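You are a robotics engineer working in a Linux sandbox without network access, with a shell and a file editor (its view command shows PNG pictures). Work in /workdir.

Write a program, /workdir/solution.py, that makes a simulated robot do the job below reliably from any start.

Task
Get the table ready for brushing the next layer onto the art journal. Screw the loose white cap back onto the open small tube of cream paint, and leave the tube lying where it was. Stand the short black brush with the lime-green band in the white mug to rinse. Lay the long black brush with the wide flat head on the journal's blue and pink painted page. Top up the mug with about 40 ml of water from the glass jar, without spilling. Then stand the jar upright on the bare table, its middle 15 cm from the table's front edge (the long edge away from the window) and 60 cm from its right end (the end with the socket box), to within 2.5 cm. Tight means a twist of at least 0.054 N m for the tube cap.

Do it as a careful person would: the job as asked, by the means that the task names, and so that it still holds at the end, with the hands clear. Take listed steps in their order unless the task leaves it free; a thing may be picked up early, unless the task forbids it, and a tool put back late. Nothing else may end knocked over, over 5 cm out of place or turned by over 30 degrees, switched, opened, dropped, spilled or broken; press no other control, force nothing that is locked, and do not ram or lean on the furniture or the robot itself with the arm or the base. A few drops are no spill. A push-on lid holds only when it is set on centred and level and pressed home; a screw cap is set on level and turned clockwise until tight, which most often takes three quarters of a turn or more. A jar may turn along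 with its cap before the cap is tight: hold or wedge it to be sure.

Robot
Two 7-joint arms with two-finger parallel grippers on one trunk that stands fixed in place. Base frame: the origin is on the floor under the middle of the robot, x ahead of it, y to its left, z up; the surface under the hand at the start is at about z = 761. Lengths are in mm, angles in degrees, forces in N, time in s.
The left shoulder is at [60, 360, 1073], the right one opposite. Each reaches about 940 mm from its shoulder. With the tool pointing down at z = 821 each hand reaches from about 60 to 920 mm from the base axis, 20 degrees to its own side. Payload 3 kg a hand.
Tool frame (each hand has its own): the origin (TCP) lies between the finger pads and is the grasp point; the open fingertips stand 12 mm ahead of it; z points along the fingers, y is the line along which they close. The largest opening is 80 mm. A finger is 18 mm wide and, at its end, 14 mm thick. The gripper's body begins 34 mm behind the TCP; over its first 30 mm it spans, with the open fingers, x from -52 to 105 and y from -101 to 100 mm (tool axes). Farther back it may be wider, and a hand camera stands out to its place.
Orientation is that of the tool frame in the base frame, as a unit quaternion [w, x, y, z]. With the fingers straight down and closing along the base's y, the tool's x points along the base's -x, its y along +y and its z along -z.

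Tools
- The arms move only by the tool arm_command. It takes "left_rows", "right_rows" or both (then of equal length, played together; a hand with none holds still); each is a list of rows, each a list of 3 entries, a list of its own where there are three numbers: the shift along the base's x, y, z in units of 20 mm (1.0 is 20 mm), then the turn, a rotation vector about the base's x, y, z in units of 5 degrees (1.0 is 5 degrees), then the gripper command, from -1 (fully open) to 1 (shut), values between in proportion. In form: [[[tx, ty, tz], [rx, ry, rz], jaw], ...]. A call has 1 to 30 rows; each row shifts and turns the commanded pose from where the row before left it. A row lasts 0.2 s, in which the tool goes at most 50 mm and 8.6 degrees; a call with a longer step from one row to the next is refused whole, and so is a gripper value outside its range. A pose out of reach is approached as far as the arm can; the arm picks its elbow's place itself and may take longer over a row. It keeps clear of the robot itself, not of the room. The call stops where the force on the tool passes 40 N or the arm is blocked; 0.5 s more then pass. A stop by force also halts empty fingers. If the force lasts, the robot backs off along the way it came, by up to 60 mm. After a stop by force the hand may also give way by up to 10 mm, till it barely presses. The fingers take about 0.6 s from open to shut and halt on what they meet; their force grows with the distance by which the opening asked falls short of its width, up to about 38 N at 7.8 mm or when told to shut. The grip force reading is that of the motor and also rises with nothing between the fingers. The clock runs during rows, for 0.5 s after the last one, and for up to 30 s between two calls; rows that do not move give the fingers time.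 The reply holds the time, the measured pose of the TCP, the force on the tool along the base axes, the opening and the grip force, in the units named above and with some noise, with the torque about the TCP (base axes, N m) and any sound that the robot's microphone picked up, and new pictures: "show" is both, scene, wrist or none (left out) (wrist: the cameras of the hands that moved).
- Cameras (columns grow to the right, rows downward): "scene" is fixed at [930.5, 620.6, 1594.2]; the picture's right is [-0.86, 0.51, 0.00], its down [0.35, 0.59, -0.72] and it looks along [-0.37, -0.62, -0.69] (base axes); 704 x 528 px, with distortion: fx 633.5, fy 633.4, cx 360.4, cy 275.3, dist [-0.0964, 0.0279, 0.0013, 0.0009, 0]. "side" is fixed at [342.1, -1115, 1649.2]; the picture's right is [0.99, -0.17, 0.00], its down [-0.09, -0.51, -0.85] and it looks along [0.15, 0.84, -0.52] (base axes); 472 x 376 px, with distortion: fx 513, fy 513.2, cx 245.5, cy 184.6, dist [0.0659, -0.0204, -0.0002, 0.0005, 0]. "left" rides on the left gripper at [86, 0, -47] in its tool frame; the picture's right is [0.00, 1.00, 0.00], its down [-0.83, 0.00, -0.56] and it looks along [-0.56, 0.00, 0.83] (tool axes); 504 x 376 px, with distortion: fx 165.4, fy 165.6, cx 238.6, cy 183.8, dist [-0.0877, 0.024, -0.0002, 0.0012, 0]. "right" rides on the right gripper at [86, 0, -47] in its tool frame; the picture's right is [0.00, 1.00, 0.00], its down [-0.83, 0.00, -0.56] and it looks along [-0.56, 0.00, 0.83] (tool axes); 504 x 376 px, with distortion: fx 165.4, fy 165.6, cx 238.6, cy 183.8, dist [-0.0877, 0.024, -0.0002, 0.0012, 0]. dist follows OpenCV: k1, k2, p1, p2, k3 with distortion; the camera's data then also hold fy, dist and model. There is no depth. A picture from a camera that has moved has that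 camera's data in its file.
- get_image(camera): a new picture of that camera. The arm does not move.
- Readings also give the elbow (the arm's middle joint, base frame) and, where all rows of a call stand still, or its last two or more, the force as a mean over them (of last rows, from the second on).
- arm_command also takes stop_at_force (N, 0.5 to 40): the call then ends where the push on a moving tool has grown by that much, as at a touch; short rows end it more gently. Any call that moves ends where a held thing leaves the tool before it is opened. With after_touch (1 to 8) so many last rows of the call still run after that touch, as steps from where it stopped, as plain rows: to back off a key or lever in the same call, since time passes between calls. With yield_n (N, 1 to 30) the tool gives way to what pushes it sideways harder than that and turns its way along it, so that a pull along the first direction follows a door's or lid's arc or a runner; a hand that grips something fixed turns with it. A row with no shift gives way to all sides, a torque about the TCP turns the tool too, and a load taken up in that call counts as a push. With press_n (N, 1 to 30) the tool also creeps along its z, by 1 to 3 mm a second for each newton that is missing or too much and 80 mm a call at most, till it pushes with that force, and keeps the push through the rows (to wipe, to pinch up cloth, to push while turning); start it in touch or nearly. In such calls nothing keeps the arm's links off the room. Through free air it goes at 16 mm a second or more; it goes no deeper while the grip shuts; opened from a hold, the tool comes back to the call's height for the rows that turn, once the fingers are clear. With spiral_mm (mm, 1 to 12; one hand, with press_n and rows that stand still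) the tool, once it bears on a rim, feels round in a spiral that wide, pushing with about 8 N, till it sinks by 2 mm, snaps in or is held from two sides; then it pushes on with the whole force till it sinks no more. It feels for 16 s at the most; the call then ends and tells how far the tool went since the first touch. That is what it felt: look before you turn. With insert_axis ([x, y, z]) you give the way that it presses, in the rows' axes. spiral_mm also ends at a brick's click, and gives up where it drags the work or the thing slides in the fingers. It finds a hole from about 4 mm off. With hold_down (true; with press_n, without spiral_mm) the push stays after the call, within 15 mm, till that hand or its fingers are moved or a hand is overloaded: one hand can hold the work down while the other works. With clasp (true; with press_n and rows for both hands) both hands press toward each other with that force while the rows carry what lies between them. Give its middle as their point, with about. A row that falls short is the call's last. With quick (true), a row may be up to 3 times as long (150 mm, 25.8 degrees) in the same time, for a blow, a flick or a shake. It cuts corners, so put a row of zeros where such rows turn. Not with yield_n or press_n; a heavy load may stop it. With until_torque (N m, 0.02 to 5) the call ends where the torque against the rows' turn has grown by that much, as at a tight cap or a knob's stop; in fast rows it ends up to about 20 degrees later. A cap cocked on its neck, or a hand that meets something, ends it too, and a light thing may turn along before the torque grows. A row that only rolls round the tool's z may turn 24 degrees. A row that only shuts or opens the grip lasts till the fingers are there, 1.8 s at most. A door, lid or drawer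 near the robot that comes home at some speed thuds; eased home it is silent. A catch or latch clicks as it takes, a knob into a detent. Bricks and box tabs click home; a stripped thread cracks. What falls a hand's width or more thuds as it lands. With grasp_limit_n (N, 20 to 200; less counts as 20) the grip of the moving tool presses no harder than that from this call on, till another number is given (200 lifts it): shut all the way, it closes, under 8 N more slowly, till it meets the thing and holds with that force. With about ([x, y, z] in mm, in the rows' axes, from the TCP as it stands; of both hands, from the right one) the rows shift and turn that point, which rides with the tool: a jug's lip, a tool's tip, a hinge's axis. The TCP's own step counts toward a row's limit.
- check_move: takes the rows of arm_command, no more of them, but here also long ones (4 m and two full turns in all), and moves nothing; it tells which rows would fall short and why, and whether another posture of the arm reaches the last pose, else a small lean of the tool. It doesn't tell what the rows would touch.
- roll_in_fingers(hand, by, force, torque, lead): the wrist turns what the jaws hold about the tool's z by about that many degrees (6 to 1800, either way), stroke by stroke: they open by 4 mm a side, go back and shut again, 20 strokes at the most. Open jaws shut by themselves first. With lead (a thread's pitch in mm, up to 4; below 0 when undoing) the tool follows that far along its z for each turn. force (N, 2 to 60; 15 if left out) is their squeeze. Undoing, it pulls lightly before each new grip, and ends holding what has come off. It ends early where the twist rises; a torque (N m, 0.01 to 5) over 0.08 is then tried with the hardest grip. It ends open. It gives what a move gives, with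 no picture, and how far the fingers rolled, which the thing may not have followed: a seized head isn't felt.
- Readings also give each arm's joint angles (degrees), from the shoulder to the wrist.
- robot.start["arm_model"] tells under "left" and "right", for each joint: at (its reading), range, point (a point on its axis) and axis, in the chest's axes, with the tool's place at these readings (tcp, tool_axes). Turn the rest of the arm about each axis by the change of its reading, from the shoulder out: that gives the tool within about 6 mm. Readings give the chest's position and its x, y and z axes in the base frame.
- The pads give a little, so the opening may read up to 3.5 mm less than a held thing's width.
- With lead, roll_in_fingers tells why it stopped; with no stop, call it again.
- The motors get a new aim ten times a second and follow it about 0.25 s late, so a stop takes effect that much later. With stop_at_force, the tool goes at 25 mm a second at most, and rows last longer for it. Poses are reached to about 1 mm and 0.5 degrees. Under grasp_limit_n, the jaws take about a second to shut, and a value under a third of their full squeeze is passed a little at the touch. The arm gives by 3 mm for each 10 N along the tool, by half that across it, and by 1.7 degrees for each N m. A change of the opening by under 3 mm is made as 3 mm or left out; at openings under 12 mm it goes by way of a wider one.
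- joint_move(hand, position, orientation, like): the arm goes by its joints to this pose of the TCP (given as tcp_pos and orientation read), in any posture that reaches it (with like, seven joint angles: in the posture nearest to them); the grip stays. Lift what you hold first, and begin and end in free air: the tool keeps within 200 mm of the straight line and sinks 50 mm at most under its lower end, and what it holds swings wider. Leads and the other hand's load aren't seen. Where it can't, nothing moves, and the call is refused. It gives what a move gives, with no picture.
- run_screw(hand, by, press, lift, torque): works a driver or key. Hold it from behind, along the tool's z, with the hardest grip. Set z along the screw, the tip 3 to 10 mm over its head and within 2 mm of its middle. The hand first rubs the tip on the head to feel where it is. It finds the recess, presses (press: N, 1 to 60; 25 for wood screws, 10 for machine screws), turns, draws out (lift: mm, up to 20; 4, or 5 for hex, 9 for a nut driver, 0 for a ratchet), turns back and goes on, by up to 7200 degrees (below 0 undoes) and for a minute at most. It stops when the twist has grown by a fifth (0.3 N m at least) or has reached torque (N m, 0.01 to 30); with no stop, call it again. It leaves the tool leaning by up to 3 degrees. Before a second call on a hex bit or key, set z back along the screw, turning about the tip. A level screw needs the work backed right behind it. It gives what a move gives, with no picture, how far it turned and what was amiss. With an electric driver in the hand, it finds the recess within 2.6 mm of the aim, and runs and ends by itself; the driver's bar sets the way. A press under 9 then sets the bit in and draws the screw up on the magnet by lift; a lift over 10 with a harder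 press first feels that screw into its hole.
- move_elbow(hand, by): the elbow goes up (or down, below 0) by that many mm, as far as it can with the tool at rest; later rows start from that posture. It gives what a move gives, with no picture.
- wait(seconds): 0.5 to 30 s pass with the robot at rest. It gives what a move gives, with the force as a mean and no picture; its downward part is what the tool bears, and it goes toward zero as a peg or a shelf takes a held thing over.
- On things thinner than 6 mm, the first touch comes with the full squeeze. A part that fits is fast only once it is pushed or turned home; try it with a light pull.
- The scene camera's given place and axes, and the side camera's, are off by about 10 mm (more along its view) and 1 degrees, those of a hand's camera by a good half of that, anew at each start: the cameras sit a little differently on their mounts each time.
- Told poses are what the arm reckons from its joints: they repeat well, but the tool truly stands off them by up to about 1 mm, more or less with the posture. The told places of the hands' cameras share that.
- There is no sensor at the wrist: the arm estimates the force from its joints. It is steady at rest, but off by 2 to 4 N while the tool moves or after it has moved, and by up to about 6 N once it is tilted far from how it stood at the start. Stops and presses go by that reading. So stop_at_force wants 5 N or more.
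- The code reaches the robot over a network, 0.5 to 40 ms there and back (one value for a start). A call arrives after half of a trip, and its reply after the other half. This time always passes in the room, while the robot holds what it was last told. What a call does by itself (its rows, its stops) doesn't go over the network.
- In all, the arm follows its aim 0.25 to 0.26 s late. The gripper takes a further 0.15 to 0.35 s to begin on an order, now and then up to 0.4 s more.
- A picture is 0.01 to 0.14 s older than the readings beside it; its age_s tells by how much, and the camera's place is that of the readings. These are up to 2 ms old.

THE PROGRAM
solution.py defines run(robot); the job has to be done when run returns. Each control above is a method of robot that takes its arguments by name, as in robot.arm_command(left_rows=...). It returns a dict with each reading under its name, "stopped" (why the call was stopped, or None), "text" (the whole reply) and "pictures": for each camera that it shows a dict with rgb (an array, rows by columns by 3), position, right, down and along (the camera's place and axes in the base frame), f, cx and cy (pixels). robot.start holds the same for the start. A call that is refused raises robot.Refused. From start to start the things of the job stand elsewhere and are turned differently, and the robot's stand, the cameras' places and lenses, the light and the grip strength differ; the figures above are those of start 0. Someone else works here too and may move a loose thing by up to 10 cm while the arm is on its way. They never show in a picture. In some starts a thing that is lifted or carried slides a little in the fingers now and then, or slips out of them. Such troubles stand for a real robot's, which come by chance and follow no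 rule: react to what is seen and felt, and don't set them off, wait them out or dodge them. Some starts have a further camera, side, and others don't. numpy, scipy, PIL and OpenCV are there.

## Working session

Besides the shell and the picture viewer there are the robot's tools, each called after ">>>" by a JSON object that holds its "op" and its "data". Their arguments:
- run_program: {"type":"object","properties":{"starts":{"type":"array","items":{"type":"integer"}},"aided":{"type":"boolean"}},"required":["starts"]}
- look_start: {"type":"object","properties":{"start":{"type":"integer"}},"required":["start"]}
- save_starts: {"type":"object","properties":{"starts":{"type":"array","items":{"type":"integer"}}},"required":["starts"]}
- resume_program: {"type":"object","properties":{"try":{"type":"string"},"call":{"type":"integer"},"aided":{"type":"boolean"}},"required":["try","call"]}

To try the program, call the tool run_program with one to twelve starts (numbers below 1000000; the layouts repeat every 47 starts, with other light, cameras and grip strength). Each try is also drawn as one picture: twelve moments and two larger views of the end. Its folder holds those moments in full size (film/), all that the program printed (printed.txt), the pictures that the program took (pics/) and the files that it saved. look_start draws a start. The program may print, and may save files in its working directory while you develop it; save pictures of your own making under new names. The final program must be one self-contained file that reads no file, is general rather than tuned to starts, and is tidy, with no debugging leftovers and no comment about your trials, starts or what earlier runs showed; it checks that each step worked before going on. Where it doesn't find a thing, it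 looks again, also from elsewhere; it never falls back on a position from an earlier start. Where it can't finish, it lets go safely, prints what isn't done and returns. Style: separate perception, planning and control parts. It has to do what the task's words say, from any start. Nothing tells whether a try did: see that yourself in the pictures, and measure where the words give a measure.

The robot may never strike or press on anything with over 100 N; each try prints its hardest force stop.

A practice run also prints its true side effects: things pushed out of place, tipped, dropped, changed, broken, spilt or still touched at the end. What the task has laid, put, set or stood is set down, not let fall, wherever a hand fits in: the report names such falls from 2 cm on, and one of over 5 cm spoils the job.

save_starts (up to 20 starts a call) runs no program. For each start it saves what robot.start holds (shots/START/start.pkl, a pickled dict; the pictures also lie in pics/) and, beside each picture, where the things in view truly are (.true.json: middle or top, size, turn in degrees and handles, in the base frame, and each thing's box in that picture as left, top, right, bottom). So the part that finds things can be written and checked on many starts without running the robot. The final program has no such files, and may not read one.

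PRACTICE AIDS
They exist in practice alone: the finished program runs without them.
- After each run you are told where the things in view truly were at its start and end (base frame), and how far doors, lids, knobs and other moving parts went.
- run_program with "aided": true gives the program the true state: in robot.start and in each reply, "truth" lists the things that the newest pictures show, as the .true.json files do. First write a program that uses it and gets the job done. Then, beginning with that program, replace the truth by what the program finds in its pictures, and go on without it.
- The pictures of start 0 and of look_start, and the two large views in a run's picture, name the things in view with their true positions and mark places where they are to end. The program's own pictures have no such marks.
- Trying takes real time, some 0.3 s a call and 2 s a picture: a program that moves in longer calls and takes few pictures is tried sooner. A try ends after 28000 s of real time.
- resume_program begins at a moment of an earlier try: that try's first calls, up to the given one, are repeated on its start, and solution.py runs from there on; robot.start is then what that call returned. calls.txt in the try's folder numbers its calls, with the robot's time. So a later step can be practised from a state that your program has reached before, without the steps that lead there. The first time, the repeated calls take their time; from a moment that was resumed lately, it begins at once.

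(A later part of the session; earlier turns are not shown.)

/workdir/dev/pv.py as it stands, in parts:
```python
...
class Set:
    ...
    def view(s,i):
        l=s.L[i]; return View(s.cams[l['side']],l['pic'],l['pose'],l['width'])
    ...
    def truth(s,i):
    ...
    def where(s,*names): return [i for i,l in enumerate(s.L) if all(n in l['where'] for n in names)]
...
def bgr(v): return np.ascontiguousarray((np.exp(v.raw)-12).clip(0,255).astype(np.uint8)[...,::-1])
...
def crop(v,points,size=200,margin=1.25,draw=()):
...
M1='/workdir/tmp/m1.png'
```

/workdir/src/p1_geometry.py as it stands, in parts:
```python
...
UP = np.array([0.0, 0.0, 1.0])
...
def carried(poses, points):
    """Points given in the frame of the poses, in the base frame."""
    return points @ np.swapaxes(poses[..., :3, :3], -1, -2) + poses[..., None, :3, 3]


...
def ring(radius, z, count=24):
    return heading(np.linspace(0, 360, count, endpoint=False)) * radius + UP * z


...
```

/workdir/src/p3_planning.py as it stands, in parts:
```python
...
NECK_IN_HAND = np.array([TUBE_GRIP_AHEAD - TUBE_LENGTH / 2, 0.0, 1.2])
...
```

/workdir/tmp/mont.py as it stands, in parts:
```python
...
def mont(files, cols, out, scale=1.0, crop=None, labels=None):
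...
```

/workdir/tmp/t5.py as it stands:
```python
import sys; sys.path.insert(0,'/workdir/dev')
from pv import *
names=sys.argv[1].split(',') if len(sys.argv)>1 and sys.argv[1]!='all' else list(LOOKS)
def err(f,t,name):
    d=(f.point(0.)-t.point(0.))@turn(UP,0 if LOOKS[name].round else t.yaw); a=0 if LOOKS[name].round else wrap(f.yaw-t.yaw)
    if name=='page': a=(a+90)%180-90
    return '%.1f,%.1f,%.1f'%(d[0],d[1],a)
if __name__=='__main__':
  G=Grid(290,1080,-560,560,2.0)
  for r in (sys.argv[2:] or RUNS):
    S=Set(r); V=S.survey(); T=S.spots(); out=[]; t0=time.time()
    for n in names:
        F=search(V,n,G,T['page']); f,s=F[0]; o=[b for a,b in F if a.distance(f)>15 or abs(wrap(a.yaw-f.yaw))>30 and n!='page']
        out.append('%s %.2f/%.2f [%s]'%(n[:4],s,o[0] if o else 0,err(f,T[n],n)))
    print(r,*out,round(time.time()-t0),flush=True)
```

```bash
cd /workdir && cat src/p3_planning.py
```

```text
# ======================================================================================
# Planning
# ======================================================================================

SIDES = ("left", "right")
TRAVEL_HEIGHT = 330.0
FINGER_TIP, FINGER_HALF_WIDTH, FINGER_THICKNESS = 12.0, 9.0, 14.0
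CAP_GRIP_HEIGHT, TUBE_GRIP_HEIGHT, TUBE_GRIP_AHEAD = 13.5, 14.5, 18.0
NECK_IN_HAND = np.array([TUBE_GRIP_AHEAD - TUBE_LENGTH / 2, 0.0, 1.2])
CAPPING_YAW = 100.0
CAPPING_AXES = tool_axes(CAPPING_YAW)
LEANING_TILT, LEANING = 20.0, {"back": 40.0, "least": 70.0}
POURING_TILTS = {"brim": 38.0, "flowing": 62.0, "peak": 84.0}
JAR_GRIP_HEIGHT, JAR_NECK_GRIP_HEIGHT, JAR_LIFTS = 84.0, 124.5, (34.0, 115.0)


def box_points(low, high, spacing):
    axes = [np.linspace(a, b, int(np.ceil((b - a) / spacing)) + 1) for a, b in zip(low, high)]
    points = np.stack(combinations(*axes), -1)
    return points[((points == low) | (points == high)).any(1)]


HAND_BODY = np.vstack([box_points([-24, -102, -100], [24, 102, -34], 24),
                       box_points([-52, -22, -85], [-26, 22, -34], 26),
                       box_points([62, -24, -95], [106, 24, -34], 24)]
                      + [ring(52, z, 12) for z in (-110, -140, -170)])
ARM_BALL = np.vstack([ring(62, 0, 12), ring(44, -44, 8), [[0, 0, -62]]])
JAR_SHELL = np.vstack([ring(JAR_RADIUS, z, 16) for z in (0, 24, 48, 72, 96)]
                      + [ring(JAR_NECK, z, 16) for z in (112, JAR_HEIGHT)])


def finger_points(opening):
    inner = opening / 2
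    one = np.vstack([box_points([-FINGER_HALF_WIDTH, inner, -8], [FINGER_HALF_WIDTH, inner + FINGER_THICKNESS, FINGER_TIP], 10),
                     box_points([-10, inner, -34], [10, inner + 26, -20], 20)])
    return np.vstack([one, one * [1, -1, 1]])


POURING_HAND = np.vstack([HAND_BODY, finger_points(2 * JAR_RADIUS)])


class Arm:
    """Kinematics of one arm, for many postures at once."""

    def __init__(self, model, chest, side):
        self.side = side
        self.rest = np.radians(model["at"])
        self.low, self.high = np.radians(model["range"]).T
        self.points = carried(chest, np.array(model["point"]))
        self.axes = unit(model["axis"]) @ chest[:3, :3].T
        self.tool = chest @ pose(model["tcp"], Rotation.from_matrix(np.transpose(model["tool_axes"])).as_matrix())
        self.cross = np.array([np.cross(np.eye(3), axis) for axis in self.axes])
        self.shoulder = self.points[0]

    def forward(self, q):
        """The tool's pose and each joint's point and axis."""
        axes, origin = np.tile(np.eye(3), (len(q), 1, 1)), np.zeros((len(q), 3))
        joints, spins = [], []
        for angle, point, axis, cross in zip((q - self.rest).T[..., None, None], self.points, self.axes, self.cross):
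            joints.append(axes @ point + origin)
            spins.append(axes @ axis)
            axes = axes @ (np.eye(3) + np.sin(angle) * cross + (1 - np.cos(angle)) * (cross @ cross))
            origin = joints[-1] - axes @ point
        return pose(origin, axes) @ self.tool, np.stack(joints, 1), np.stack(spins, 1)

    def approach(self, q, goal, rounds):
        """Least joint motion towards the goal, as the robot makes it; joint limits are not applied."""
        lever = 200.0
        for remaining in range(rounds, -1, -1):
            tool, joints, spins = self.forward(q)
            shift, spin = difference(tool, goal)
            error = np.hstack([shift, lever * np.radians(spin)])
            if not remaining:
                return q, np.linalg.norm(error, axis=1), joints
            rates = np.concatenate([np.cross(spins, tool[:, None, :3, 3] - joints), lever * spins], 2)
            damping = np.eye(6) * (25 + 0.02 * (error ** 2).sum(1))[:, None, None]
            step = (rates @ np.linalg.solve(np.swapaxes(rates, 1, 2) @ rates + damping, error[..., None]))[..., 0]
            q = q + step * np.minimum(1, 0.4 / np.abs(step).max(1).clip(1e-9))[:, None]

    def postures(self, goals, swivels=0.0, twists=0.0):
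        """One posture for each goal, found from an elbow swung sideways by the swivel and a twisted forearm."""
        q = np.tile([0.0, 40, 0, 95, 0, 50, 0], (len(goals), 1))
        q[:, 0] = yaw_of(goals[:, :3, 3] - self.shoulder) - 0.7 * swivels
        q[:, 2], q[:, 4] = swivels, twists - 0.8 * swivels
        q = np.radians(q)
        facing = np.swapaxes(self.forward(q)[0][:, :3, :3], 1, 2) @ goals[:, :3, :3]
        q[:, 6] = np.arctan2(facing[:, 1, 0] - facing[:, 0, 1], facing[:, 0, 0] + facing[:, 1, 1])
        q, error, _ = self.approach(q, goals, 22)
        middle = (self.low + self.high) / 2
        return middle + np.radians(wrap(np.degrees(q - middle))), error

    def strain(self, q, joints):
        """Cost of nearing a joint limit, full stretch, full fold or the trunk; infinite beyond them."""
        room = np.degrees(np.minimum(q - self.low, self.high - q))
        room[:, 3] = np.minimum(np.degrees(q[:, 3]) - 30, 158 - np.degrees(q[:, 3]))
        inward = (200 - joints[:, 3, 1] * np.sign(self.shoulder[1])).clip(0)
        cost = ((1 - room / 15).clip(0) ** 2).sum(1) * 4 + (inward / 100) ** 2
        return np.where(room.min(1) < 2, np.inf, cost)

    def reaches(self, goals):
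        """Whether upper arm and forearm are long enough for these tool poses."""
        elbow, wrist = self.points[3], self.points[5]
        x, y, z = carried(np.linalg.inv(self.tool), wrist[None])[0]
        shoulder = np.einsum("...i,...ij->...j", self.shoulder - goals[..., :3, 3], goals[..., :3, :3])
        needed = np.hypot(np.hypot(shoulder[..., 0], shoulder[..., 1]) - np.hypot(x, y), shoulder[..., 2] - z)
        return needed < np.linalg.norm(elbow - self.shoulder) + np.linalg.norm(wrist - elbow) - 1.5


class Relief:
    """Heights of all that stands on the table, grown sideways and upwards by ever wider margins."""
    GRID = Grid(160, 1120, -720, 720, 2.0)
    MARGINS = ((4.0, 2.0), (8.0, 5.0), (16.0, 10.0))
    CLUTTER_DOUBT = 8.0

    def __init__(self, scene, without=()):
        self.xy = self.GRID.points(0)[..., :2]
        self.height = np.zeros(self.GRID.shape, np.float32)
        for name, spot in scene.things.items():
            if name not in without:
                self.add_thing(name, spot)
        if scene.standing_brush is not None and "short brush" not in without:
            foot, top = scene.standing_brush - UP * TABLE
            self.add_rod((foot + top) / 2 + UP * 6, top + UP * 6, 8)
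        clutter = 0 * self.height if scene.clutter is None else scene.clutter[CLUTTER_GRID.cells(self.xy)]
        certain = np.maximum(self.height, clutter - self.CLUTTER_DOUBT)
        self.height = np.maximum(self.height, clutter)
        self.grown = [self.grow(certain, 0, 0)] + [self.grow(self.height, *margin) for margin in self.MARGINS]

    def add_thing(self, name, spot):
        if name == "page":
            self.lift(on_page(spot, self.xy, -3), PAGE_HEIGHT)
        elif name == "mug":
            self.add_rod(spot.point(MUG_HEIGHT), spot.point(MUG_HEIGHT), MUG_RADIUS)
            self.add_rod(spot.point(MUG_HEIGHT - 8), spot.point(MUG_HEIGHT - 14, MUG_HANDLE - 8), 9)
        elif name == "jar":
            self.add_rod(spot.point(JAR_HEIGHT), spot.point(JAR_HEIGHT), JAR_RADIUS)
        elif name == "cap":
            self.add_rod(spot.point(CAP_HEIGHT), spot.point(CAP_HEIGHT), CAP_RADIUS)
        elif name == "tube":
            self.add_rod(spot.point(15, 20 - TUBE_LENGTH / 2), spot.point(38, TUBE_LENGTH / 2 - 15), 22)
        else:
            half, radius = BRUSH_LENGTH[name] / 2, BRUSH_RADIUS[name]
            self.add_rod(spot.point(2 * radius + 1, -half), spot.point(2 * radius + 1, half), radius + 1)

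    def add_rod(self, a, b, radius):
        span, offset = (b - a)[:2], self.xy - a[:2]
        share = (offset @ span / max(span @ span, 1e-9)).clip(0, 1)
        self.lift(np.linalg.norm(offset - share[..., None] * span, axis=-1) <= radius, a[2] + share * (b[2] - a[2]))

    def lift(self, where, height):
        self.height = np.maximum(self.height, np.where(where, height, 0)).astype(np.float32)

    def grow(self, height, sideways, upwards):
        size = 2 * int(sideways / self.GRID.step) + 1
        grown = cv2.dilate(height, cv2.getStructuringElement(cv2.MORPH_ELLIPSE, (size, size)))
        return np.where(grown > 0, grown + upwards + TABLE, -np.inf)

    def risk(self, points, costs, floor):
        """For each set of points, the cost of the narrowest margin that it enters."""
        cells, z = self.GRID.cells(points), points[..., 2]
        risk = np.where((z < TABLE + floor).any(-1), np.inf, 0.0)
        for grown, cost in zip(self.grown, costs):
            risk = np.maximum(risk, np.where((z < grown[cells]).any(-1), cost, 0.0))
        return risk

    def hand_risk(self, poses, opening):
        return (self.risk(carried(poses, HAND_BODY), (np.inf, 8, 3, 0.8), 9)
                + self.risk(carried(poses, finger_points(opening)), (np.inf, 1.5, 0.5, 0), 0))

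    def load_risk(self, poses, load):
        return self.risk(carried(poses, load), (np.inf, 1, 0.3, 0), -3)

    def arm_risk(self, joints):
        elbow, wrist, flange = joints[:, 3], joints[:, 4], joints[:, 6]
        balls = np.stack([flange, wrist] + [wrist + (elbow - wrist) * share for share in (0.2, 0.4, 0.7, 1.0)], 1)
        return self.risk((balls[:, :, None] + ARM_BALL).reshape(len(joints), -1, 3), (np.inf, np.inf, np.inf, 2), 20)

    def is_free(self, points):
        return np.isinf(self.grown[-1][self.GRID.cells(points)]).all(-1)


@dataclass
class Options:
    """Many routes of one shape for one arm: named tool poses in order, and what each route costs."""
    arm: Arm
    poses: dict
    cost: np.ndarray
    opening: float
    tightest: str
    load: np.ndarray = None
    loaded: tuple = ()
    notes: dict = field(default_factory=dict)
    twists: tuple = (0.0,)

    def subset(self, chosen):
        return replace(self, poses=entries(self.poses, chosen), cost=self.cost[chosen], notes=entries(self.notes, chosen),
                       load=None if self.load is None else self.load[chosen])

    def risk(self, relief, poses, names):
        risk = relief.hand_risk(poses, self.opening)
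        return risk + relief.load_risk(poses, self.load) if set(names) <= set(self.loaded) else risk

    def screened(self, relief):
        """The routes whose named poses are near enough and clear, cheapest first."""
        options = self.subset(np.all([self.arm.reaches(p) for p in self.poses.values()], 0) & np.isfinite(self.cost))
        risk = np.zeros(len(options.cost))
        for name in sorted(self.poses, key=lambda name: name != self.tightest):
            risk = np.maximum(risk, options.risk(relief, options.poses[name], [name]))
            options, risk = options.subset(np.isfinite(risk)), risk[np.isfinite(risk)]
        return options.subset(np.argsort(options.cost + risk, kind="stable"))

    def traced(self, relief, q, names):
        """Follows the named poses from the postures q; gives the postures at each and the worst cost on the way."""
        postures, worst = {names[0]: q}, np.zeros(len(q))
        for a, b in zip(names, names[1:]):
            shift, spin = difference(self.poses[a], self.poses[b])
            steps = int(max(np.linalg.norm(shift, axis=1).max() / 30, np.linalg.norm(spin, axis=1).max() / 10)) + 1
            for share in np.arange(1, steps + 1) / steps:
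                goals = between(self.poses[a], self.poses[b], share)
                q, error, joints = self.arm.approach(q, goals, 4)
                cost = self.arm.strain(q, joints) + relief.arm_risk(joints) + self.risk(relief, goals, [a, b])
                worst = np.maximum(worst, np.where(error > 2, np.inf, cost))
            postures[b] = q
        return postures, worst


@dataclass
class Route:
    """One chosen route, with the arm's posture at each named pose."""
    side: str
    poses: dict
    postures: dict
    cost: float
    opening: float
    notes: dict


def entries(table, index):
    return {name: column[index] for name, column in table.items()}


def feasible_routes(options, relief, posture=None, batches=4, size=60):
    """Traces the most promising options. With a posture the routes begin in it, else in the best of several."""
    options, routes = options.screened(relief), []
    names = list(options.poses)
    pivot = 0 if posture is not None else names.index(options.tightest)
    if posture is None and len(options.cost):
        options = options.subset(np.arange(min(len(options.cost), 1500)))
        options = options.subset(options.arm.postures(options.poses[options.tightest], np.zeros(len(options.cost)))[1] < 12)
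    for first in range(0, min(len(options.cost), batches * size), size):
        if routes and min(route.cost for route in routes) < options.cost[first] + 1:
            break
        index = np.arange(first, min(first + size, len(options.cost)))
        if posture is None:
            index, swivels, twists = combinations(index, [-70.0, -35.0, 0.0, 35.0, 70.0], options.twists)
            q, error = options.arm.postures(options.poses[options.tightest][index], swivels, twists)
            usable = (error < 0.5) & np.isfinite(options.arm.strain(q, options.arm.forward(q)[1]))
            index, q = index[usable], q[usable]
        else:
            q = np.tile(posture, (len(index), 1))
        if not len(index):
            continue
        batch = options.subset(index)
        earlier, cost_before = batch.traced(relief, q, names[pivot::-1])
        later, cost_after = batch.traced(relief, q, names[pivot:])
        cost = batch.cost + np.maximum(cost_before, cost_after)
        routes += [Route(options.arm.side, entries(batch.poses, i), entries(earlier | later, i), cost[i], options.opening,
                         entries(batch.notes, i))
                   for i in np.flatnonzero(np.isfinite(cost))]
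    return sorted(routes, key=lambda route: route.cost)


def eased_steps(path, shift, spin):
    """Poses along straight lines through the path, at most this far apart, with a gentle start and end."""
    poses = []
    for a, b in zip(path, path[1:]):
        length = max(np.linalg.norm(part) / most for part, most in zip(difference(a, b), (shift, spin)))
        pace = np.ones(int(length) + 1 + 2 * (length > 2))
        pace[[0, -1]] = 0.5
        poses += [between(a, b, share) for share in np.cumsum(pace) / pace.sum()]
    return poses


def parking_pose(arm):
    outward = np.sign(arm.shoulder[1])
    return pose(arm.shoulder * [1, 1, 0] + [290, 170 * outward, TABLE + TRAVEL_HEIGHT + 20], tool_axes(20 * outward))


def overhead(arm, poses, height):
    """Easy poses at the given height, from which the hand can come down to these poses."""
    offset = poses[..., :3, 3] - arm.shoulder
    distance = np.linalg.norm(offset[..., :2], axis=-1, keepdims=True)
    position = arm.shoulder + offset * distance.clip(330, 700) / distance
    position[..., 2] = height
    fingers = poses[..., :3, 2]
< truncated lines 296-439 >
...ifted(grips, UP * 40)), cost, brush_opening(skew), "final",
                   notes={"held": held, "shape": shape})


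def rod_points(ends):
    return ends[..., :1, :] + np.linspace(0, 1, 24)[:, None] * (ends[..., 1:, :] - ends[..., :1, :])


def plan_laying(arm, scene, name, held, middles, yaws, cost):
    """Lays a held brush level with its middle at one of the given points."""
    along = unit(held[0] - held[1])
    across = unit(np.array([0.0, 1, 0]) - along * along[1])
    normal = np.cross(along, across)
    sign = -np.sign(normal[2])
    axes = turn(UP, yaws) @ np.stack([along, across * sign, normal * sign])
    finals = pose(middles + UP * BRUSH_RADIUS[name] - axes @ held.mean(0), axes)
    lowest = carried(finals, finger_points(10))[..., 2].min(1)
    finals = shifted(finals, UP * (middles[:, 2] + 0.8 - lowest).clip(0)[:, None])
    options = Options(arm, descent(arm, finals, shifted(finals, UP * 40)), cost, 24, "final",
                      np.tile(rod_points(held), (len(cost), 1, 1)), ("entry", "above", "near", "final"),
                      {"middle": middles, "yaw": yaws})
    return cheapest([feasible_routes(options, Relief(scene, [name]))])


def plan_laying_aside(arm, scene, name, held):
    """Lays a brush on the bare table near the robot, where it is easy to take again."""
    yaw, x, y = combinations([0.0, 30, -30, 60, -60, 90, -90], [40.0, 0], [0.0, 60, -60, -120])
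    middles = scene.jar_goal.point(TABLE) + np.stack([x, y, 0 * x], -1)
    footprints = middles[:, None] + np.linspace(-125, 125, 14)[:, None] * heading(yaw)[:, None]
    cost = np.where(Relief(scene, [name]).is_free(footprints), np.abs(yaw) / 90 + np.abs(y) / 100, np.inf)
    return plan_laying(arm, scene, name, held, middles, yaw, cost)


def plan_laying_on_page(arm, scene, held):
    page = scene.things["page"]
    slant, flip, aside = combinations([27.0, -27, 15, -15, 0], [0.0, 180], [0.0, -15, 15])
    middles = page.point(TABLE + PAGE_HEIGHT) + aside[:, None] * heading(page.yaw + 90)
    cost = (27 - np.abs(slant)) / 20 + np.abs(aside) / 10
    return plan_laying(arm, scene, "long brush", held, middles, page.yaw + slant + flip, cost)


def plan_head_touch(arms, scene):
    """Lowers the shut fingers onto the ferrule of the laid long brush, which settles its head flat."""
    brush, relief = scene.things["long brush"], Relief(scene, ["long brush"])
    swerve, pitch, roll = combinations(np.arange(0.0, 360, 45), [0.0, 10, 20, 32], [0.0, 180])
    axes = tool_axes(brush.yaw + swerve, pitch, roll)
    tips = np.array([[x, 0, FINGER_TIP] for x in (-FINGER_HALF_WIDTH, FINGER_HALF_WIDTH)]) @ np.swapaxes(axes, 1, 2)
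    contact = np.where(pitch[:, None] > 0, tips[np.arange(len(tips)), tips[..., 2].argmin(1)], tips.mean(1))
    finals = pose(brush.point(TABLE + PAGE_HEIGHT + 4, BRUSH_LENGTH["long brush"] / 2 - 25) - contact, axes)
    cost = pitch / 15 * (1 + 2 * (swerve % 180 > 0))
    return cheapest(feasible_routes(Options(arm, descent(arm, finals, shifted(finals, UP * 26)), cost, 0, "final"), relief)
                    for arm in arms.values())


def leaning_brush(scene, azimuth, lean):
    """The tip and the end of the short brush in the mug, with its tip near the wall that it leans away from."""
    foot = scene.things["mug"].point(TABLE + MUG_FLOOR + 3) - heading(azimuth) * (MUG_BORE - 13)
    axis = heading(azimuth) * np.sin(np.radians(lean))[..., None] + UP * np.cos(np.radians(lean))[..., None]
    return np.stack([foot, foot + axis * BRUSH_LENGTH["short brush"]], -2)


def standing_options(arm, scene, held, azimuth_costs):
    """Ways to stand the held short brush in the mug; azimuth_costs rates the sides that it may lean to."""
    index, lean, spin = combinations(np.arange(len(azimuth_costs)), [31.0, 24, 17, 11], np.arange(0.0, 360, 15))
    azimuth = index * 360.0 / len(azimuth_costs)
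    ends = leaning_brush(scene, azimuth, lean)
    down, along = unit(ends[:, 0] - ends[:, 1]), unit(held[0] - held[1])
    across = unit(np.array([0.0, 1, 0]) - along * along[1])
    level = np.einsum("nij,nj->ni", turn(down, spin), heading(azimuth + 90))
    axes = np.stack([down, level, np.cross(down, level)], -1) @ np.stack([along, across, np.cross(along, across)])
    finals = pose(ends[:, 0] - axes @ held[0], axes)
    centred = scene.things["mug"].point(TABLE + MUG_HEIGHT + 20) - ends[:, 0]
    near, clear = shifted(finals, centred), shifted(finals, -32 * axes[..., 2])
    poses = {"entry": overhead(arm, near, TABLE + TRAVEL_HEIGHT + 30), "near": near, "final": finals,
             "clear": clear, "away": shifted(clear, UP * 90)}
    cost = azimuth_costs[index] + (31 - lean) / 10 + np.where(axes[:, 2, 2] > -0.1, np.inf, 1.5 * (1 + axes[:, 2, 2]))
    return Options(arm, poses, cost, 30, "final", np.tile(rod_points(held), (len(cost), 1, 1)), ("entry", "near"),
                   {"ends": ends, "azimuth": azimuth, "lean": lean})


def plan_standing(arm, scene, held, azimuth_costs, relief=None):
    relief = relief or Relief(scene, ["short brush"])
    return cheapest([feasible_routes(standing_options(arm, scene, held, azimuth_costs), relief)])


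def plan_brush_grip(arms, scene, name, from_tip, cost_of, sequel, skews=(0.0,)):
    """The cheapest pinch of a brush, given a planner for what is then done with it."""
    relief = Relief(scene, [name])
    routes = [route for arm in arms.values() for skew in skews
              for route in feasible_routes(brush_grip_options(arm, scene, name, from_tip, cost_of, skew), relief, size=250)]
    return with_sequel(routes, lambda route: (route.side, *route.notes["shape"]),
                       lambda route: sequel(arms[route.side], route.notes["held"]))


def plan_short_brush_grip(arms, scene, azimuth_costs):
    """Takes the short brush near the end of its handle, so that it can be stood in the mug."""
    relief = Relief(scene, ["short brush"])
    return plan_brush_grip(arms, scene, "short brush", [152.0, 140, 162], lambda reach: abs(reach - 152) / 15,
                           lambda arm, held: plan_standing(arm, scene, held, azimuth_costs, relief))


def plan_any_brush_grip(arms, scene, name):
    """Takes an awkwardly placed brush wherever the fingers fit, to lay it aside."""
    return plan_brush_grip(arms, scene, name, [90.0, 70, 50, 30, 110, 130, 150], lambda reach: ((reach - 90) / 40) ** 2,
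                           lambda arm, held: plan_laying_aside(arm, scene, name, held), (0, 20, -20, 35, -35, 48, -48, 60, -60))


def plan_long_brush_grip(arms, scene):
    return plan_brush_grip(arms, scene, "long brush", [110.0, 85, 135, 60, 160, 185], lambda reach: ((reach - 110) / 35) ** 2,
                           lambda arm, held: plan_laying_on_page(arm, scene, held), (0, 20, -20, 35, -35))


def jar_grips(yaw, pitch):
    """Tool poses on the jar's body with the camera on top, in the frame of the jar's base."""
    short = 4.0 + (90 - pitch) / 7
    return pose(UP * JAR_GRIP_HEIGHT - np.asarray(short)[..., None] * heading(yaw), tool_axes(yaw, pitch, 180))


def tipped_jar(scene, direction, tilt, in_jar, aside, back=14.0, least=20.0):
    """Tool poses that hold the jar's lip over the mug, as low as hand and jar can go.

    The jar's x axis points the way that it tips; in_jar is the tool's pose in the jar's frame.
    """
    lean = turn([0, 1, 0], tilt)
    offset = np.stack(np.broadcast_arrays(-back, aside, 0.0), -1)
    tipped = pose(offset - lean @ JAR_LIP, lean)
    height = least
    for points in (carried(tipped, JAR_SHELL), carried(tipped @ in_jar, POURING_HAND)):
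        over_mug = np.linalg.norm(points[..., :2], axis=-1) < MUG_RADIUS + 6
        height = np.maximum(height, 7 - np.where(over_mug, points[..., 2], np.inf).min(-1))
    return pose(scene.things["mug"].point(TABLE + MUG_HEIGHT + height), turn(UP, direction)) @ tipped @ in_jar


def pouring_options(arm, scene):
    """Ways to take the jar from the side and tip it over the mug by rolling the hand."""
    jar, mug = (scene.things[name].point(TABLE) for name in ("jar", "mug"))
    pitch, way, slant, oblique, aside = combinations(
        [76.0, 83, 90], [-1.0, 1], [0.0, -15, 15, -30, 30, -45, 45, -60, 60, -75, 75], [0.0, 15, 30], [0.0, 12])
    direction = yaw_of(mug - arm.shoulder) + slant + way * (90 - oblique)
    in_jar, sideways = jar_grips(-way * (90 - oblique), pitch), way * aside
    tipped = {"leaning": tipped_jar(scene, direction, 0 * pitch + LEANING_TILT, in_jar, sideways, **LEANING)}
    for name, tilt in POURING_TILTS.items():
        tipped[name] = tipped_jar(scene, direction, 0 * pitch + tilt, in_jar, sideways)
    fall = carried(tipped["flowing"] @ np.linalg.inv(in_jar), JAR_LIP[None])[:, 0, 2] - TABLE - MUG_HEIGHT
    cost = np.abs(slant) / 90 + oblique / 60 + aside / 20 + (fall - 20) / 15
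    index, swerve, lift = combinations(np.arange(len(cost)), [0.0, -20, 20, -40, 40, -60, 60, -85, 85], JAR_LIFTS)
    grips = shifted(jar_grips(yaw_of(jar - arm.shoulder) + swerve, pitch[index]), jar)
    forward, lifts = heading(yaw_of(grips[:, :3, 2])), lift[:, None] * UP
    near = shifted(grips, UP * 15 - 52 * forward)
    beside = pose(mug - 120 * heading(direction), turn(UP, direction)) @ in_jar
    poses = {"entry": overhead(arm, near, TABLE + TRAVEL_HEIGHT), "above": shifted(near, UP * 95 - 10 * forward),
             "near": near, "final": grips, "lifted": shifted(grips, lifts), "beside": shifted(beside[index], lifts)}
    return Options(arm, poses | entries(tipped, index), cost[index] + np.abs(swerve) / 60 + lift / 100, 80, "peak",
                   carried(np.linalg.inv(in_jar), JAR_SHELL)[index], ("lifted", "beside", *tipped),
                   entries({"direction": direction, "aside": sideways, "held": in_jar, "lip": fall, "p": np.stack([pitch, way, slant, oblique], -1)}, index) | {"lift": lift},
                   (0.0, 180.0))


def with_jar_setting(arms, scene, routes, last):
    return with_sequel(routes, lambda route: posture_kind(route, last),
                       lambda route: plan_jar_setting(arms[route.side], scene, route.poses[last], route.postures[last],
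                                                      route.notes["held"], scene.jar_goal))


def pouring_routes(arms, scene, relief, **search):
    return [route for arm in arms.values() for route in feasible_routes(pouring_options(arm, scene), relief, **search)]


def plan_pouring(arms, scene):
    return with_jar_setting(arms, scene, pouring_routes(arms, scene, Relief(scene, ["jar"]), batches=8, size=120), "beside")


def fetching_routes(arms, scene, relief):
    """Ways to take a hemmed-in jar from above by its neck, to carry it to where it can be taken from the side."""
    jar, routes = scene.things["jar"].point(TABLE), []
    for arm in arms.values():
        swerve, pitch, lift = combinations(np.arange(-90.0, 91, 30), [20.0, 35, 50], JAR_LIFTS)
        axes = tool_axes(yaw_of(jar - arm.shoulder) + swerve, pitch)
        in_jar, grips = pose(UP * JAR_NECK_GRIP_HEIGHT, axes), pose(jar + UP * JAR_NECK_GRIP_HEIGHT, axes)
        poses = descent(arm, grips, shifted(grips, UP * 45)) | {"lifted": shifted(grips, UP * lift[:, None])}
        routes += feasible_routes(Options(arm, poses, np.abs(swerve) / 90 + lift / 100, 80, "final", notes={"held": in_jar}), relief)
    return routes


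def plan_jar_fetching(arms, scene):
    return with_jar_setting(arms, scene, fetching_routes(arms, scene, Relief(scene, ["jar"])), "lifted")


def leaning_costs(scene, routes, count):
    """For each side to which the brush may lean in the mug, the cost of the best jar route that it leaves open."""
    rods = rod_points(leaning_brush(scene, *combinations(np.arange(count) * 360.0 / count, [30.0, 38.0])))[:, 14::3]
    costs = np.full(count, 30.0)
    for route in sorted(routes, key=lambda route: route.cost):
        if route.cost > min(costs.max(), costs.min() + 4):
            break
        hand_and_jar = np.vstack([POURING_HAND, carried(np.linalg.inv(route.notes["held"]), JAR_SHELL)])
        swept = carried(np.array(list(route.poses.values())), hand_and_jar).reshape(-1, 3)
        gap = cKDTree(swept[swept[:, 2] < TABLE + 220]).query(rods)[0].reshape(count, -1).min(1)
        costs = np.minimum(costs, route.cost + ((55 - gap).clip(0) / 10) ** 2)
    return costs - costs.min()


def rate_leaning_sides(arms, scene, count=12):
    relief = Relief(scene, ["jar", "short brush"])
    routes = pouring_routes(arms, scene, relief, size=300)
    if routes:
        return leaning_costs(scene, routes, count)
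    fetched = replace(scene, things=scene.things | {"jar": scene.jar_goal})
    return (leaning_costs(scene, fetching_routes(arms, scene, relief), count)
            + leaning_costs(scene, pouring_routes(arms, fetched, relief, size=300), count))


def plan_jar_setting(arm, scene, start, posture, in_jar, goal):
    """Carries the jar from where the hand is to the goal, upright and as low as it can."""
    yaw, bow, lift = combinations(np.arange(-180.0, 180, 15), [0.0, -120, 120], JAR_LIFTS)
    jar = start @ np.linalg.inv(in_jar)
    level = pose(jar[:3, 3] * [1, 1, 0] + UP * (TABLE + lift)[:, None], turn(UP, yaw_of(jar[:3, 0]))) @ in_jar
    finals = pose(goal.point(TABLE), turn(UP, yaw)) @ in_jar
    above = shifted(finals, UP * lift[:, None])
    midway = shifted(between(level, above, 0.5), bow[:, None] * unit(np.cross(UP, goal.point(0.0) - jar[:3, 3])))
    clear = shifted(finals, UP * 15 - 52 * finals[:, :3, 2])
    poses = {"start": np.tile(start, (len(yaw), 1, 1)), "level": level, "midway": midway, "above": above, "final": finals,
             "clear": clear, "away": shifted(clear, UP * 95)}
    cost = np.linalg.norm(difference(level, finals)[1], axis=1) / 180 + np.abs(bow) / 200 + lift / 100
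    load = np.tile(carried(np.linalg.inv(in_jar), JAR_SHELL), (len(yaw), 1, 1))
    options = Options(arm, poses, cost, 80, "final", load, ("level", "midway", "above", "final"))
    return cheapest([feasible_routes(options, Relief(scene, ["jar"]), posture, size=72)])


def jar_volume(tilt, surface):
    """What the tilted jar holds below a level surface, given by its height over the middle of the base."""
    z = np.linspace(JAR_BORE[0][0], JAR_HEIGHT, 250)
    radius, tilt = np.interp(z, *np.transpose(JAR_BORE)), np.radians(max(tilt, 0.01))
    cut = ((z * np.cos(tilt) - surface) / np.sin(tilt) / radius).clip(-1, 1)
    return float((radius ** 2 * (np.arccos(cut) - cut * np.sqrt(1 - cut ** 2))).mean() * (z[-1] - z[0]) / 1000)


def brimful(tilt):
    """What the jar holds at this tilt with the water just at the lip."""
    return jar_volume(tilt, JAR_HEIGHT * np.cos(np.radians(tilt)) - JAR_BORE[-1][1] * np.sin(np.radians(tilt)))


def brim_tilt(volume):
    return brentq(lambda tilt: brimful(tilt) - np.clip(volume, 15, brimful(15)), 10, 100)


def pouring_tilts(volume, amount):
    """The tilt to start from, then one for each row of a brisk pour."""
    return list(brim_tilt(volume) + np.array([-10, -4.5, 2.5] + [8.5] * 6 + [1.5, -5.5, -10]))
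```

```bash
cd /workdir && python tmp/t5.py all; cat tmp/t10.py; cat tmp/mont.py
```

```text
15_5 page 0.68/0.00 [1.2,1.1,0.5] mug 0.75/0.12 [1.6,1.1,0.0] jar 0.58/0.13 [0.3,0.9,0.0] tube 0.85/0.50 [0.1,-0.4,-0.4] cap 0.74/0.51 [0.8,0.7,0.0] shor 0.81/0.49 [1.3,0.6,0.5] long 0.73/0.48 [-0.6,-1.4,-0.6] 10
17_11 page 0.62/0.00 [0.5,-0.0,0.4] mug 0.67/0.16 [-0.3,1.8,0.0] jar 0.57/0.18 [1.6,0.2,0.0] tube 0.81/0.54 [-1.3,-0.8,-0.1] cap 0.79/0.47 [0.4,0.3,0.0] shor 0.67/0.39 [-0.4,-0.7,-0.2] long 0.68/0.39 [0.3,-0.0,-0.1] 10
17_16 page 0.61/0.00 [0.2,1.1,0.4] mug 0.65/0.10 [-1.1,1.2,0.0] jar 0.60/0.17 [0.7,1.1,0.0] tube 0.81/0.53 [-0.8,-0.0,0.2] cap 0.77/0.48 [0.4,-0.3,0.0] shor 0.60/0.38 [-1.3,-0.4,-0.5] long 0.65/0.36 [-1.5,-1.0,-0.4] 9
17_30 page 0.58/0.00 [-0.2,0.7,0.4] mug 0.57/0.15 [1.5,1.1,0.0] jar 0.50/0.33 [0.5,1.2,0.0] tube 0.79/0.48 [-1.8,-0.2,0.4] cap 0.78/0.50 [0.2,0.5,0.0] shor 0.56/0.38 [1.2,1.0,0.3] long 0.57/0.40 [0.0,0.8,0.0] 9
23_47 page 0.64/0.00 [1.0,1.1,0.4] mug 0.70/0.13 [0.1,-0.5,0.0] jar 0.64/0.18 [0.8,1.5,0.0] tube 0.83/0.50 [-0.2,0.0,-0.3] cap 0.77/0.52 [1.3,0.4,0.0] shor 0.79/0.45 [1.2,0.9,0.5] long 0.75/0.49 [-0.9,-1.0,-0.1] 9
23_49 page 0.62/0.00 [1.3,0.4,0.4] mug 0.70/0.16 [-1.5,0.7,0.0] jar 0.55/0.19 [1.2,0.5,0.0] tube 0.79/0.53 [0.5,-0.4,-0.4] cap 0.75/0.51 [1.3,0.7,0.0] shor 0.75/0.43 [1.0,0.3,0.3] long 0.66/0.40 [1.0,-0.2,-0.6] 10
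23_54 page 0.53/0.00 [0.2,-0.4,0.5] mug 0.67/0.12 [1.2,0.1,0.0] jar 0.59/0.18 [1.1,0.2,0.0] tube 0.77/0.43 [-1.2,-1.5,0.0] cap 0.69/0.46 [0.7,-1.5,0.0] shor 0.74/0.46 [0.5,-0.4,0.5] long 0.65/0.41 [-1.3,-0.2,-0.8] 9
23_56 page 0.64/0.00 [0.8,0.4,0.2] mug 0.73/0.16 [-1.6,0.9,0.0] jar 0.55/0.24 [-0.8,0.2,0.0] tube 0.81/0.51 [-0.5,0.0,-0.4] cap 0.76/0.51 [0.9,0.8,0.0] shor 0.78/0.44 [0.1,1.5,-0.2] long 0.77/0.51 [-0.3,0.7,-0.2] 9
23_60 page 0.58/0.00 [-0.5,-0.9,0.2] mug 0.62/0.14 [-1.2,-0.9,0.0] jar 0.47/0.20 [-2.0,-1.5,0.0] tube 0.74/0.46 [-2.1,-0.8,-0.6] cap 0.72/0.45 [-0.8,-1.8,0.0] shor 0.64/0.39 [-1.0,-1.1,-0.2] long 0.72/0.44 [-1.5,-1.3,-0.5] 10
23_66 page 0.60/0.00 [0.2,-1.2,0.2] mug 0.64/0.15 [-0.2,-2.8,0.0] jar 0.61/0.13 [-0.3,-1.6,0.0] tube 0.79/0.47 [-1.5,-1.1,0.0] cap 0.75/0.48 [0.0,-1.7,0.0] shor 0.71/0.46 [-1.2,0.4,0.3] long 0.74/0.48 [-0.3,-0.9,0.1] 10
import sys; sys.path.insert(0,'/workdir/dev')
from pv import *
warnings.simplefilter('ignore')
acc=[]; R,Z=np.meshgrid(np.arange(22,40,.25),np.arange(136,100,-.25)); strips=[]
for r in RUNS:
    S=Set(r); ii=S.where('pour_and_set_jar')
    if len(ii)<9: continue
    V=[S.view(i) for i in ii[:3]]; T=S.spots(ii[0])['jar']; J,s=fitted(V,'jar',T,None); print(r,round(J.x-T.x,1),round(J.y-T.y,1),round(s,2),[(round(f.x-T.x,1),round(f.y-T.y,1),round(q,2)) for v in V for f,q in [fitted([v],'jar',T,None)]])
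    for v in V[1:]:
        P=J.point(TABLE)+R[...,None,None]*ring(1,0,36)+Z[...,None,None]*UP; c=v.colours(P)@GLASS; acc.append(np.nanmean(c,-1)-np.nanmean(c))
    row=[]
    for i in (ii[1],ii[2],ii[4],ii[8]):
        v=S.view(i); t=S.truth(i)['water jar']['centre']; base=np.array(t,float)-UP*64
        if i<ii[3]: base=J.point(TABLE)
        a,z=np.meshgrid(np.arange(-70,70,2.),np.arange(120,20,-.5)); P=base+heading(yaw_of(base-v.centre)-a)*33+z[...,None]*UP; im=show(v.colours(P)); im[::20,:5]=(0,0,255); row.append(im)
    strips.append(np.hstack(row))
m=np.mean(acc,0); im=cv2.resize(heat(m,m.min(),m.max()),None,fx=200/144,fy=200/144)
for k in np.argwhere((m==ndimage.maximum_filter(m,13))&(m>0)): print(R[tuple(k)],Z[tuple(k)],m[tuple(k)].round(2))
mont(strips+[im],5,M1,1.05,None,['']*20)
import sys, numpy as np, cv2
def mont(files, cols, out, scale=1.0, crop=None, labels=None):
    ims=[]
    for i,f in enumerate(files):
        im=cv2.imread(f) if isinstance(f,str) else f
        if im is None: continue
        if crop: im=im[crop[1]:crop[3],crop[0]:crop[2]]
        im=cv2.resize(im,None,fx=scale,fy=scale,interpolation=cv2.INTER_CUBIC if scale>1 else cv2.INTER_AREA)
        l=labels[i] if labels else (f if isinstance(f,str) else str(i))
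        cv2.putText(im,str(l)[-40:],(3,14),0,0.5,(0,255,255),1)
        ims.append(im)
    h=max(i.shape[0] for i in ims); w=max(i.shape[1] for i in ims)
    rows=(len(ims)+cols-1)//cols
    M=np.zeros((rows*h,cols*w,3),np.uint8)
    for k,im in enumerate(ims):
        M[k//cols*h:k//cols*h+im.shape[0],k%cols*w:k%cols*w+im.shape[1]]=im
    cv2.imwrite(out,M)
```

```bash
cd /workdir && sed -n 294,440p src/p3_planning.py
```

```text
    position[..., 2] = height
    fingers = poses[..., :3, 2]
    lean = np.degrees(np.arccos((-fingers[..., 2]).clip(-1, 1)))
    return pose(position, turn(unit(np.cross(UP, fingers)), 0.4 * lean) @ poses[..., :3, :3])


def descent(arm, final, approach):
    """The poses by which a hand comes from travel height to a final pose."""
    above = shifted(approach, UP * 90)
    return {"entry": overhead(arm, above, TABLE + TRAVEL_HEIGHT), "above": above, "near": approach, "final": final}


def cheapest(route_lists):
    return min(itertools.chain(*route_lists), key=lambda route: route.cost, default=None)


def with_sequel(routes, kind_of, sequel):
    """The route that is cheapest together with the one that the sequel, a planner, finds to follow it."""
    best, tried = None, set()
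    for route in sorted(routes, key=lambda route: route.cost):
        if kind_of(route) in tried:
            continue
        if len(tried) > (12 if best else 40) or best and route.cost + 1 > best.cost:
            break
        tried.add(kind_of(route))
        following = sequel(route)
        if following and (best is None or route.cost + following.cost < best.cost):
            best = replace(route, cost=route.cost + following.cost)
    return best


def posture_kind(route, stage):
    return route.side, *np.degrees(route.postures[stage]) // 20


def waiting_pose(scene):
    """Where the right hand waits with the cap, low over the bare table."""
    return pose([scene.jar_goal.x + 25, -190, TABLE + 55], tool_axes(40))


def neck_viewpoints(neck):
    """Tool poses from which the camera sees the upright neck past the held cap."""
    axes = tool_axes(CAPPING_YAW + np.array([-60.0, 55, 0]))
    return pose(neck - axes @ [30.0, 0, 34], axes)


def plan_cap_grip(arm, scene):
    yaw, = combinations(np.arange(-120.0, 181, 15))
    grips = pose(scene.things["cap"].point(TABLE + CAP_GRIP_HEIGHT), tool_axes(yaw))
    poses = descent(arm, grips, shifted(grips, UP * 45))
    neck = np.array([scene.jar_goal.x + 60, 60, TABLE + 200])
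    later = {"waiting": waiting_pose(scene)} | {f"view {i}": stop for i, stop in enumerate(neck_viewpoints(neck))}
    poses |= {"lifted": poses["near"]} | {name: np.tile(stop, (len(yaw), 1, 1)) for name, stop in later.items()}
    return cheapest([feasible_routes(Options(arm, poses, np.abs(yaw - 20) / 180, 56, "final"), Relief(scene, ["cap"]))])


def tube_grip(scene, tube):
    return pose(tube.point(TABLE + TUBE_GRIP_HEIGHT, TUBE_GRIP_AHEAD), tool_axes(tube.yaw, TUBE_SLOPE))


def tube_transfer(level, other, round_about):
    """Two poses between a hold of the level tube and another hold of it, and the cost of that way round."""
    yaw = yaw_of(level[:, :3, 1]) - 90
    way = wrap(yaw_of(other[:, :3, 1]) - 90 - yaw)
    way = way - 360 * np.sign(way) * round_about
    pitch = np.degrees(np.arccos((-other[:, 2, 2]).clip(-1, 1)))
    turned, tipped = (pose((level + share * (other - level))[:, :3, 3] * [1, 1, 0] + UP * height[:, None], tool_axes(yaw + share * way, lean))
                      for share, lean, height in ((0.45, TUBE_SLOPE, level[:, 2, 3] + 15), (0.8, pitch / 2, other[:, 2, 3])))
    return turned, tipped, np.where(np.abs(way) < 300, np.abs(way) / 180, np.inf)


def tube_options(arm, poses, cost, held):
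    """Routes with the tube; held is the tool's pose as seen from the plain grip of tube_grip."""
    held = np.broadcast_to(held, (len(cost), 4, 4))
    crimp = carried(np.linalg.inv(held), np.array([[TUBE_GRIP_AHEAD + TUBE_LENGTH / 2, y, 0] for y in (-26, 0, 26)]))
    return Options(arm, poses, cost, 66, "final", crimp, ("lifted", "turned", "tipped", "shown"), {"held": held})


def plan_tube_grip(arm, scene):
    """Takes the tube and holds it neck up over the bare table, the fingers towards the other arm."""
    x, y, height, yaw, round_about = combinations([60.0, 20, 100], [0.0, 60, 120], [150.0, 175, 200], [-90.0, -75, -105], [0, 1])
    shown = pose(np.stack([scene.jar_goal.x + x, y, TABLE + height], -1), tool_axes(yaw, 90))
    grips = np.tile(tube_grip(scene, scene.things["tube"]), (len(x), 1, 1))
    near = shifted(grips, UP * 55)
    turned, tipped, cost = tube_transfer(near, shown, round_about)
    poses = descent(arm, grips, near) | {"lifted": near, "turned": turned, "tipped": tipped, "shown": shown}
    cost = cost + np.abs(x - 60) / 80 + np.abs(y - 40) / 150 + (height - 150) / 60 + np.abs(yaw + 90) / 30
    return cheapest([feasible_routes(tube_options(arm, poses, cost, np.eye(4)), Relief(scene, ["tube"]))])


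def plan_tube_return(arm, scene, start, posture, held, home):
    starts, finals = np.tile(start @ np.linalg.inv(held), (2, 1, 1)), np.tile(tube_grip(scene, home), (2, 1, 1))
    near = shifted(finals, UP * 55)
    turned, tipped, cost = tube_transfer(near, starts, np.arange(2))
    poses = {"start": starts, "tipped": tipped, "turned": turned, "near": near, "final": finals}
    options = tube_options(arm, {name: plain @ held for name, plain in poses.items()}, cost, held)
    return cheapest([feasible_routes(options, Relief(scene, ["tube"]), posture)])


def plan_tube_shift(arms, scene, home):
    """Takes a strayed tube in any way that lets the hand lay it back at its home."""
    lean, roll = combinations([0.0, 18, -18, 33, -33], [0.0, 180])
    held = pose(-UP * np.abs(lean)[:, None] / 10, turn([0, 1, 0], lean) @ turn(UP, roll))
    grips, relief, routes = tube_grip(scene, scene.things["tube"]) @ held, Relief(scene, ["tube"]), []
    for arm in arms.values():
        poses = descent(arm, grips, shifted(grips, UP * 55)) | {"lifted": shifted(grips, UP * 55)}
        routes += feasible_routes(tube_options(arm, poses, np.abs(lean) / 20, held), relief)
    return with_sequel(routes, lambda route: posture_kind(route, "lifted"),
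                       lambda route: plan_tube_return(arms[route.side], scene, route.poses["lifted"], route.postures["lifted"],
                                                      route.notes["held"], home))


def brush_grip(scene, name, shape):
    """Pinches of a lying brush, one for each row of shape: distance from the tip, pitch, roll, cant and skew.

    Also gives where the brush's tip and end then are in the tool frame, and the way to a close journal edge.
    """
    brush, length, radius = scene.things[name], BRUSH_LENGTH[name], BRUSH_RADIUS[name]
    reach, pitch, roll, cant, skew = shape.T
    page = scene.things["page"]
    floor = TABLE + PAGE_HEIGHT * on_page(page, brush.point(0.0))
    opening = brush_opening(np.abs(skew).max())
    axes = turn(brush.along, cant) @ tool_axes(brush.yaw, pitch, roll)
    lowest = (finger_points(opening) @ np.swapaxes(axes, 1, 2))[..., 2].min(1)
    upward = turn(brush.along, cant) @ UP
    position = brush.point(floor + radius, length / 2 - reach) + upward * ((0.8 - radius - lowest) / upward[:, 2])[:, None]
    held = carried(np.linalg.inv(pose(position, axes)), brush.point(floor + radius, [length / 2, -length / 2]))
    outward = heading(brush.yaw + 90) * np.sign((page.point(0.0) - position) @ heading(brush.yaw + 90))[:, None]
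    along, gaps = combinations([-FINGER_HALF_WIDTH, FINGER_HALF_WIDTH], np.arange(0, 30, 0.25))
    blocked = on_page(page, position[:, None] + along[:, None] * brush.along + gaps[:, None] * outward[:, None])
    slack = np.where(blocked & (floor == TABLE), gaps, np.inf).min(1) - FINGER_THICKNESS - radius
    squeeze = (opening / 2 - radius - 0.45 * slack).clip(0, opening / 2 - radius + 0.5)
    return pose(position - outward * squeeze[:, None], turn(UP, skew) @ axes), held, outward * (squeeze > 2)[:, None]


def brush_opening(skew):
    return 22.0 + 0.4 * abs(skew)


def brush_grip_options(arm, scene, name, from_tip, cost_of, skew):
    shape = np.stack(combinations(from_tip, [0.0, -12, 12, -22, 22, -30, 30, -37, 37, -44, 44], [0.0, 180],
                                  np.array([0.0, -1.3, 1.3]) * BRUSH_RADIUS[name], [skew]), -1)
    grips, held, _ = brush_grip(scene, name, shape)
    riding_up = (np.abs(shape[:, 1]) > 15) * ((np.abs(shape[:, 1]) + abs(skew) - 60).clip(0) / 15) ** 2
    cost = cost_of(shape[:, 0]) + (shape[:, 1] / 25) ** 2 + np.abs(shape[:, 3]) / 4 + (skew / 20) ** 2 + riding_up
    return Options(arm, descent(arm, grips, shifted(grips, UP * 40)), cost, brush_opening(skew), "final",
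                   notes={"held": held, "shape": shape})
```

View /workdir/tmp/m1.png

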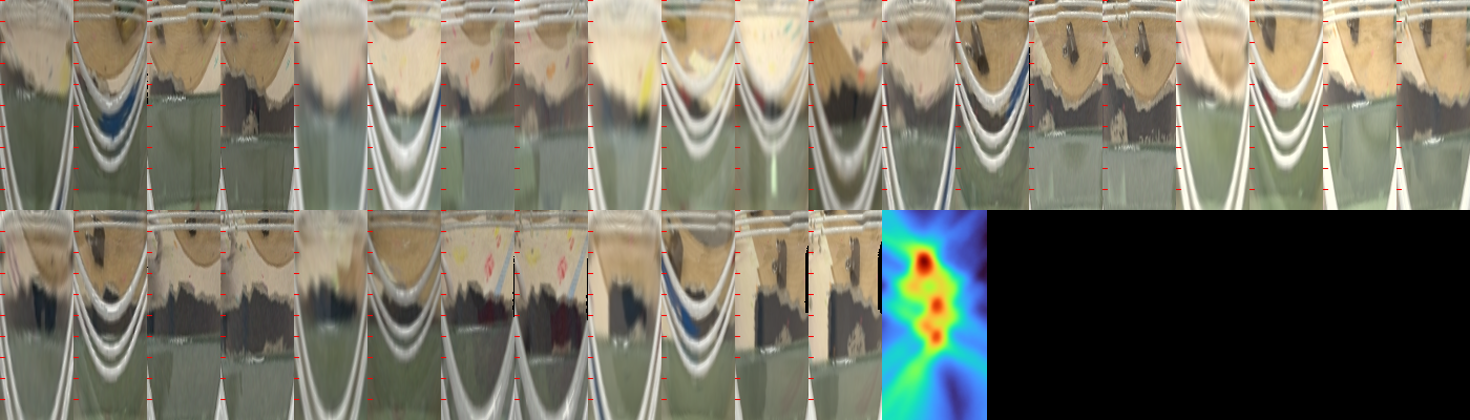

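```bash
cd /workdir && cat > tmp/t11.py <<'E'
import sys; sys.path.insert(0,'/workdir/dev')
from pv import *
ims=[]
for r in ['15_5','17_16','23_54','23_60']:
    S=Set(r); ii=S.where('set_cap_on_neck')[-3:]
    t=S.truth(ii[0])['small cream paint tube']; n=np.array(t['centre'])+UP*66
    print(r,ii,t['centre'],t['tilt'],t['yaw'], carried(S.L[ii[0]]['poses']['left'],NECK_IN_HAND[None])[0]-n)
    ims.append(cv2.resize(bgr(S.view(ii[2])),(335,250)))
    for i in ii:
        v=S.view(i); ims.append(crop(v,n+ring(22,0),250,1.1,[(n+ring(2.5,0,8),(0,0,255)),(n+ring(5.5,0,12),(255,0,0))]))
mont(ims,4,M1,1,None,['']*20)
E
python tmp/t11.py
```

```text
15_5 [35, 36, 37] [424.0, 59.0, 893.0] 0 -180.0 [ 0.75 -0.15  0.1 ]Traceback (most recent call last):
  File "/workdir/tmp/t11.py", line 6, in <module>
    t=S.truth(ii[0])['small cream paint tube']; n=np.array(t['centre'])+UP*66
              ~~^^^
IndexError: list index out of range
```

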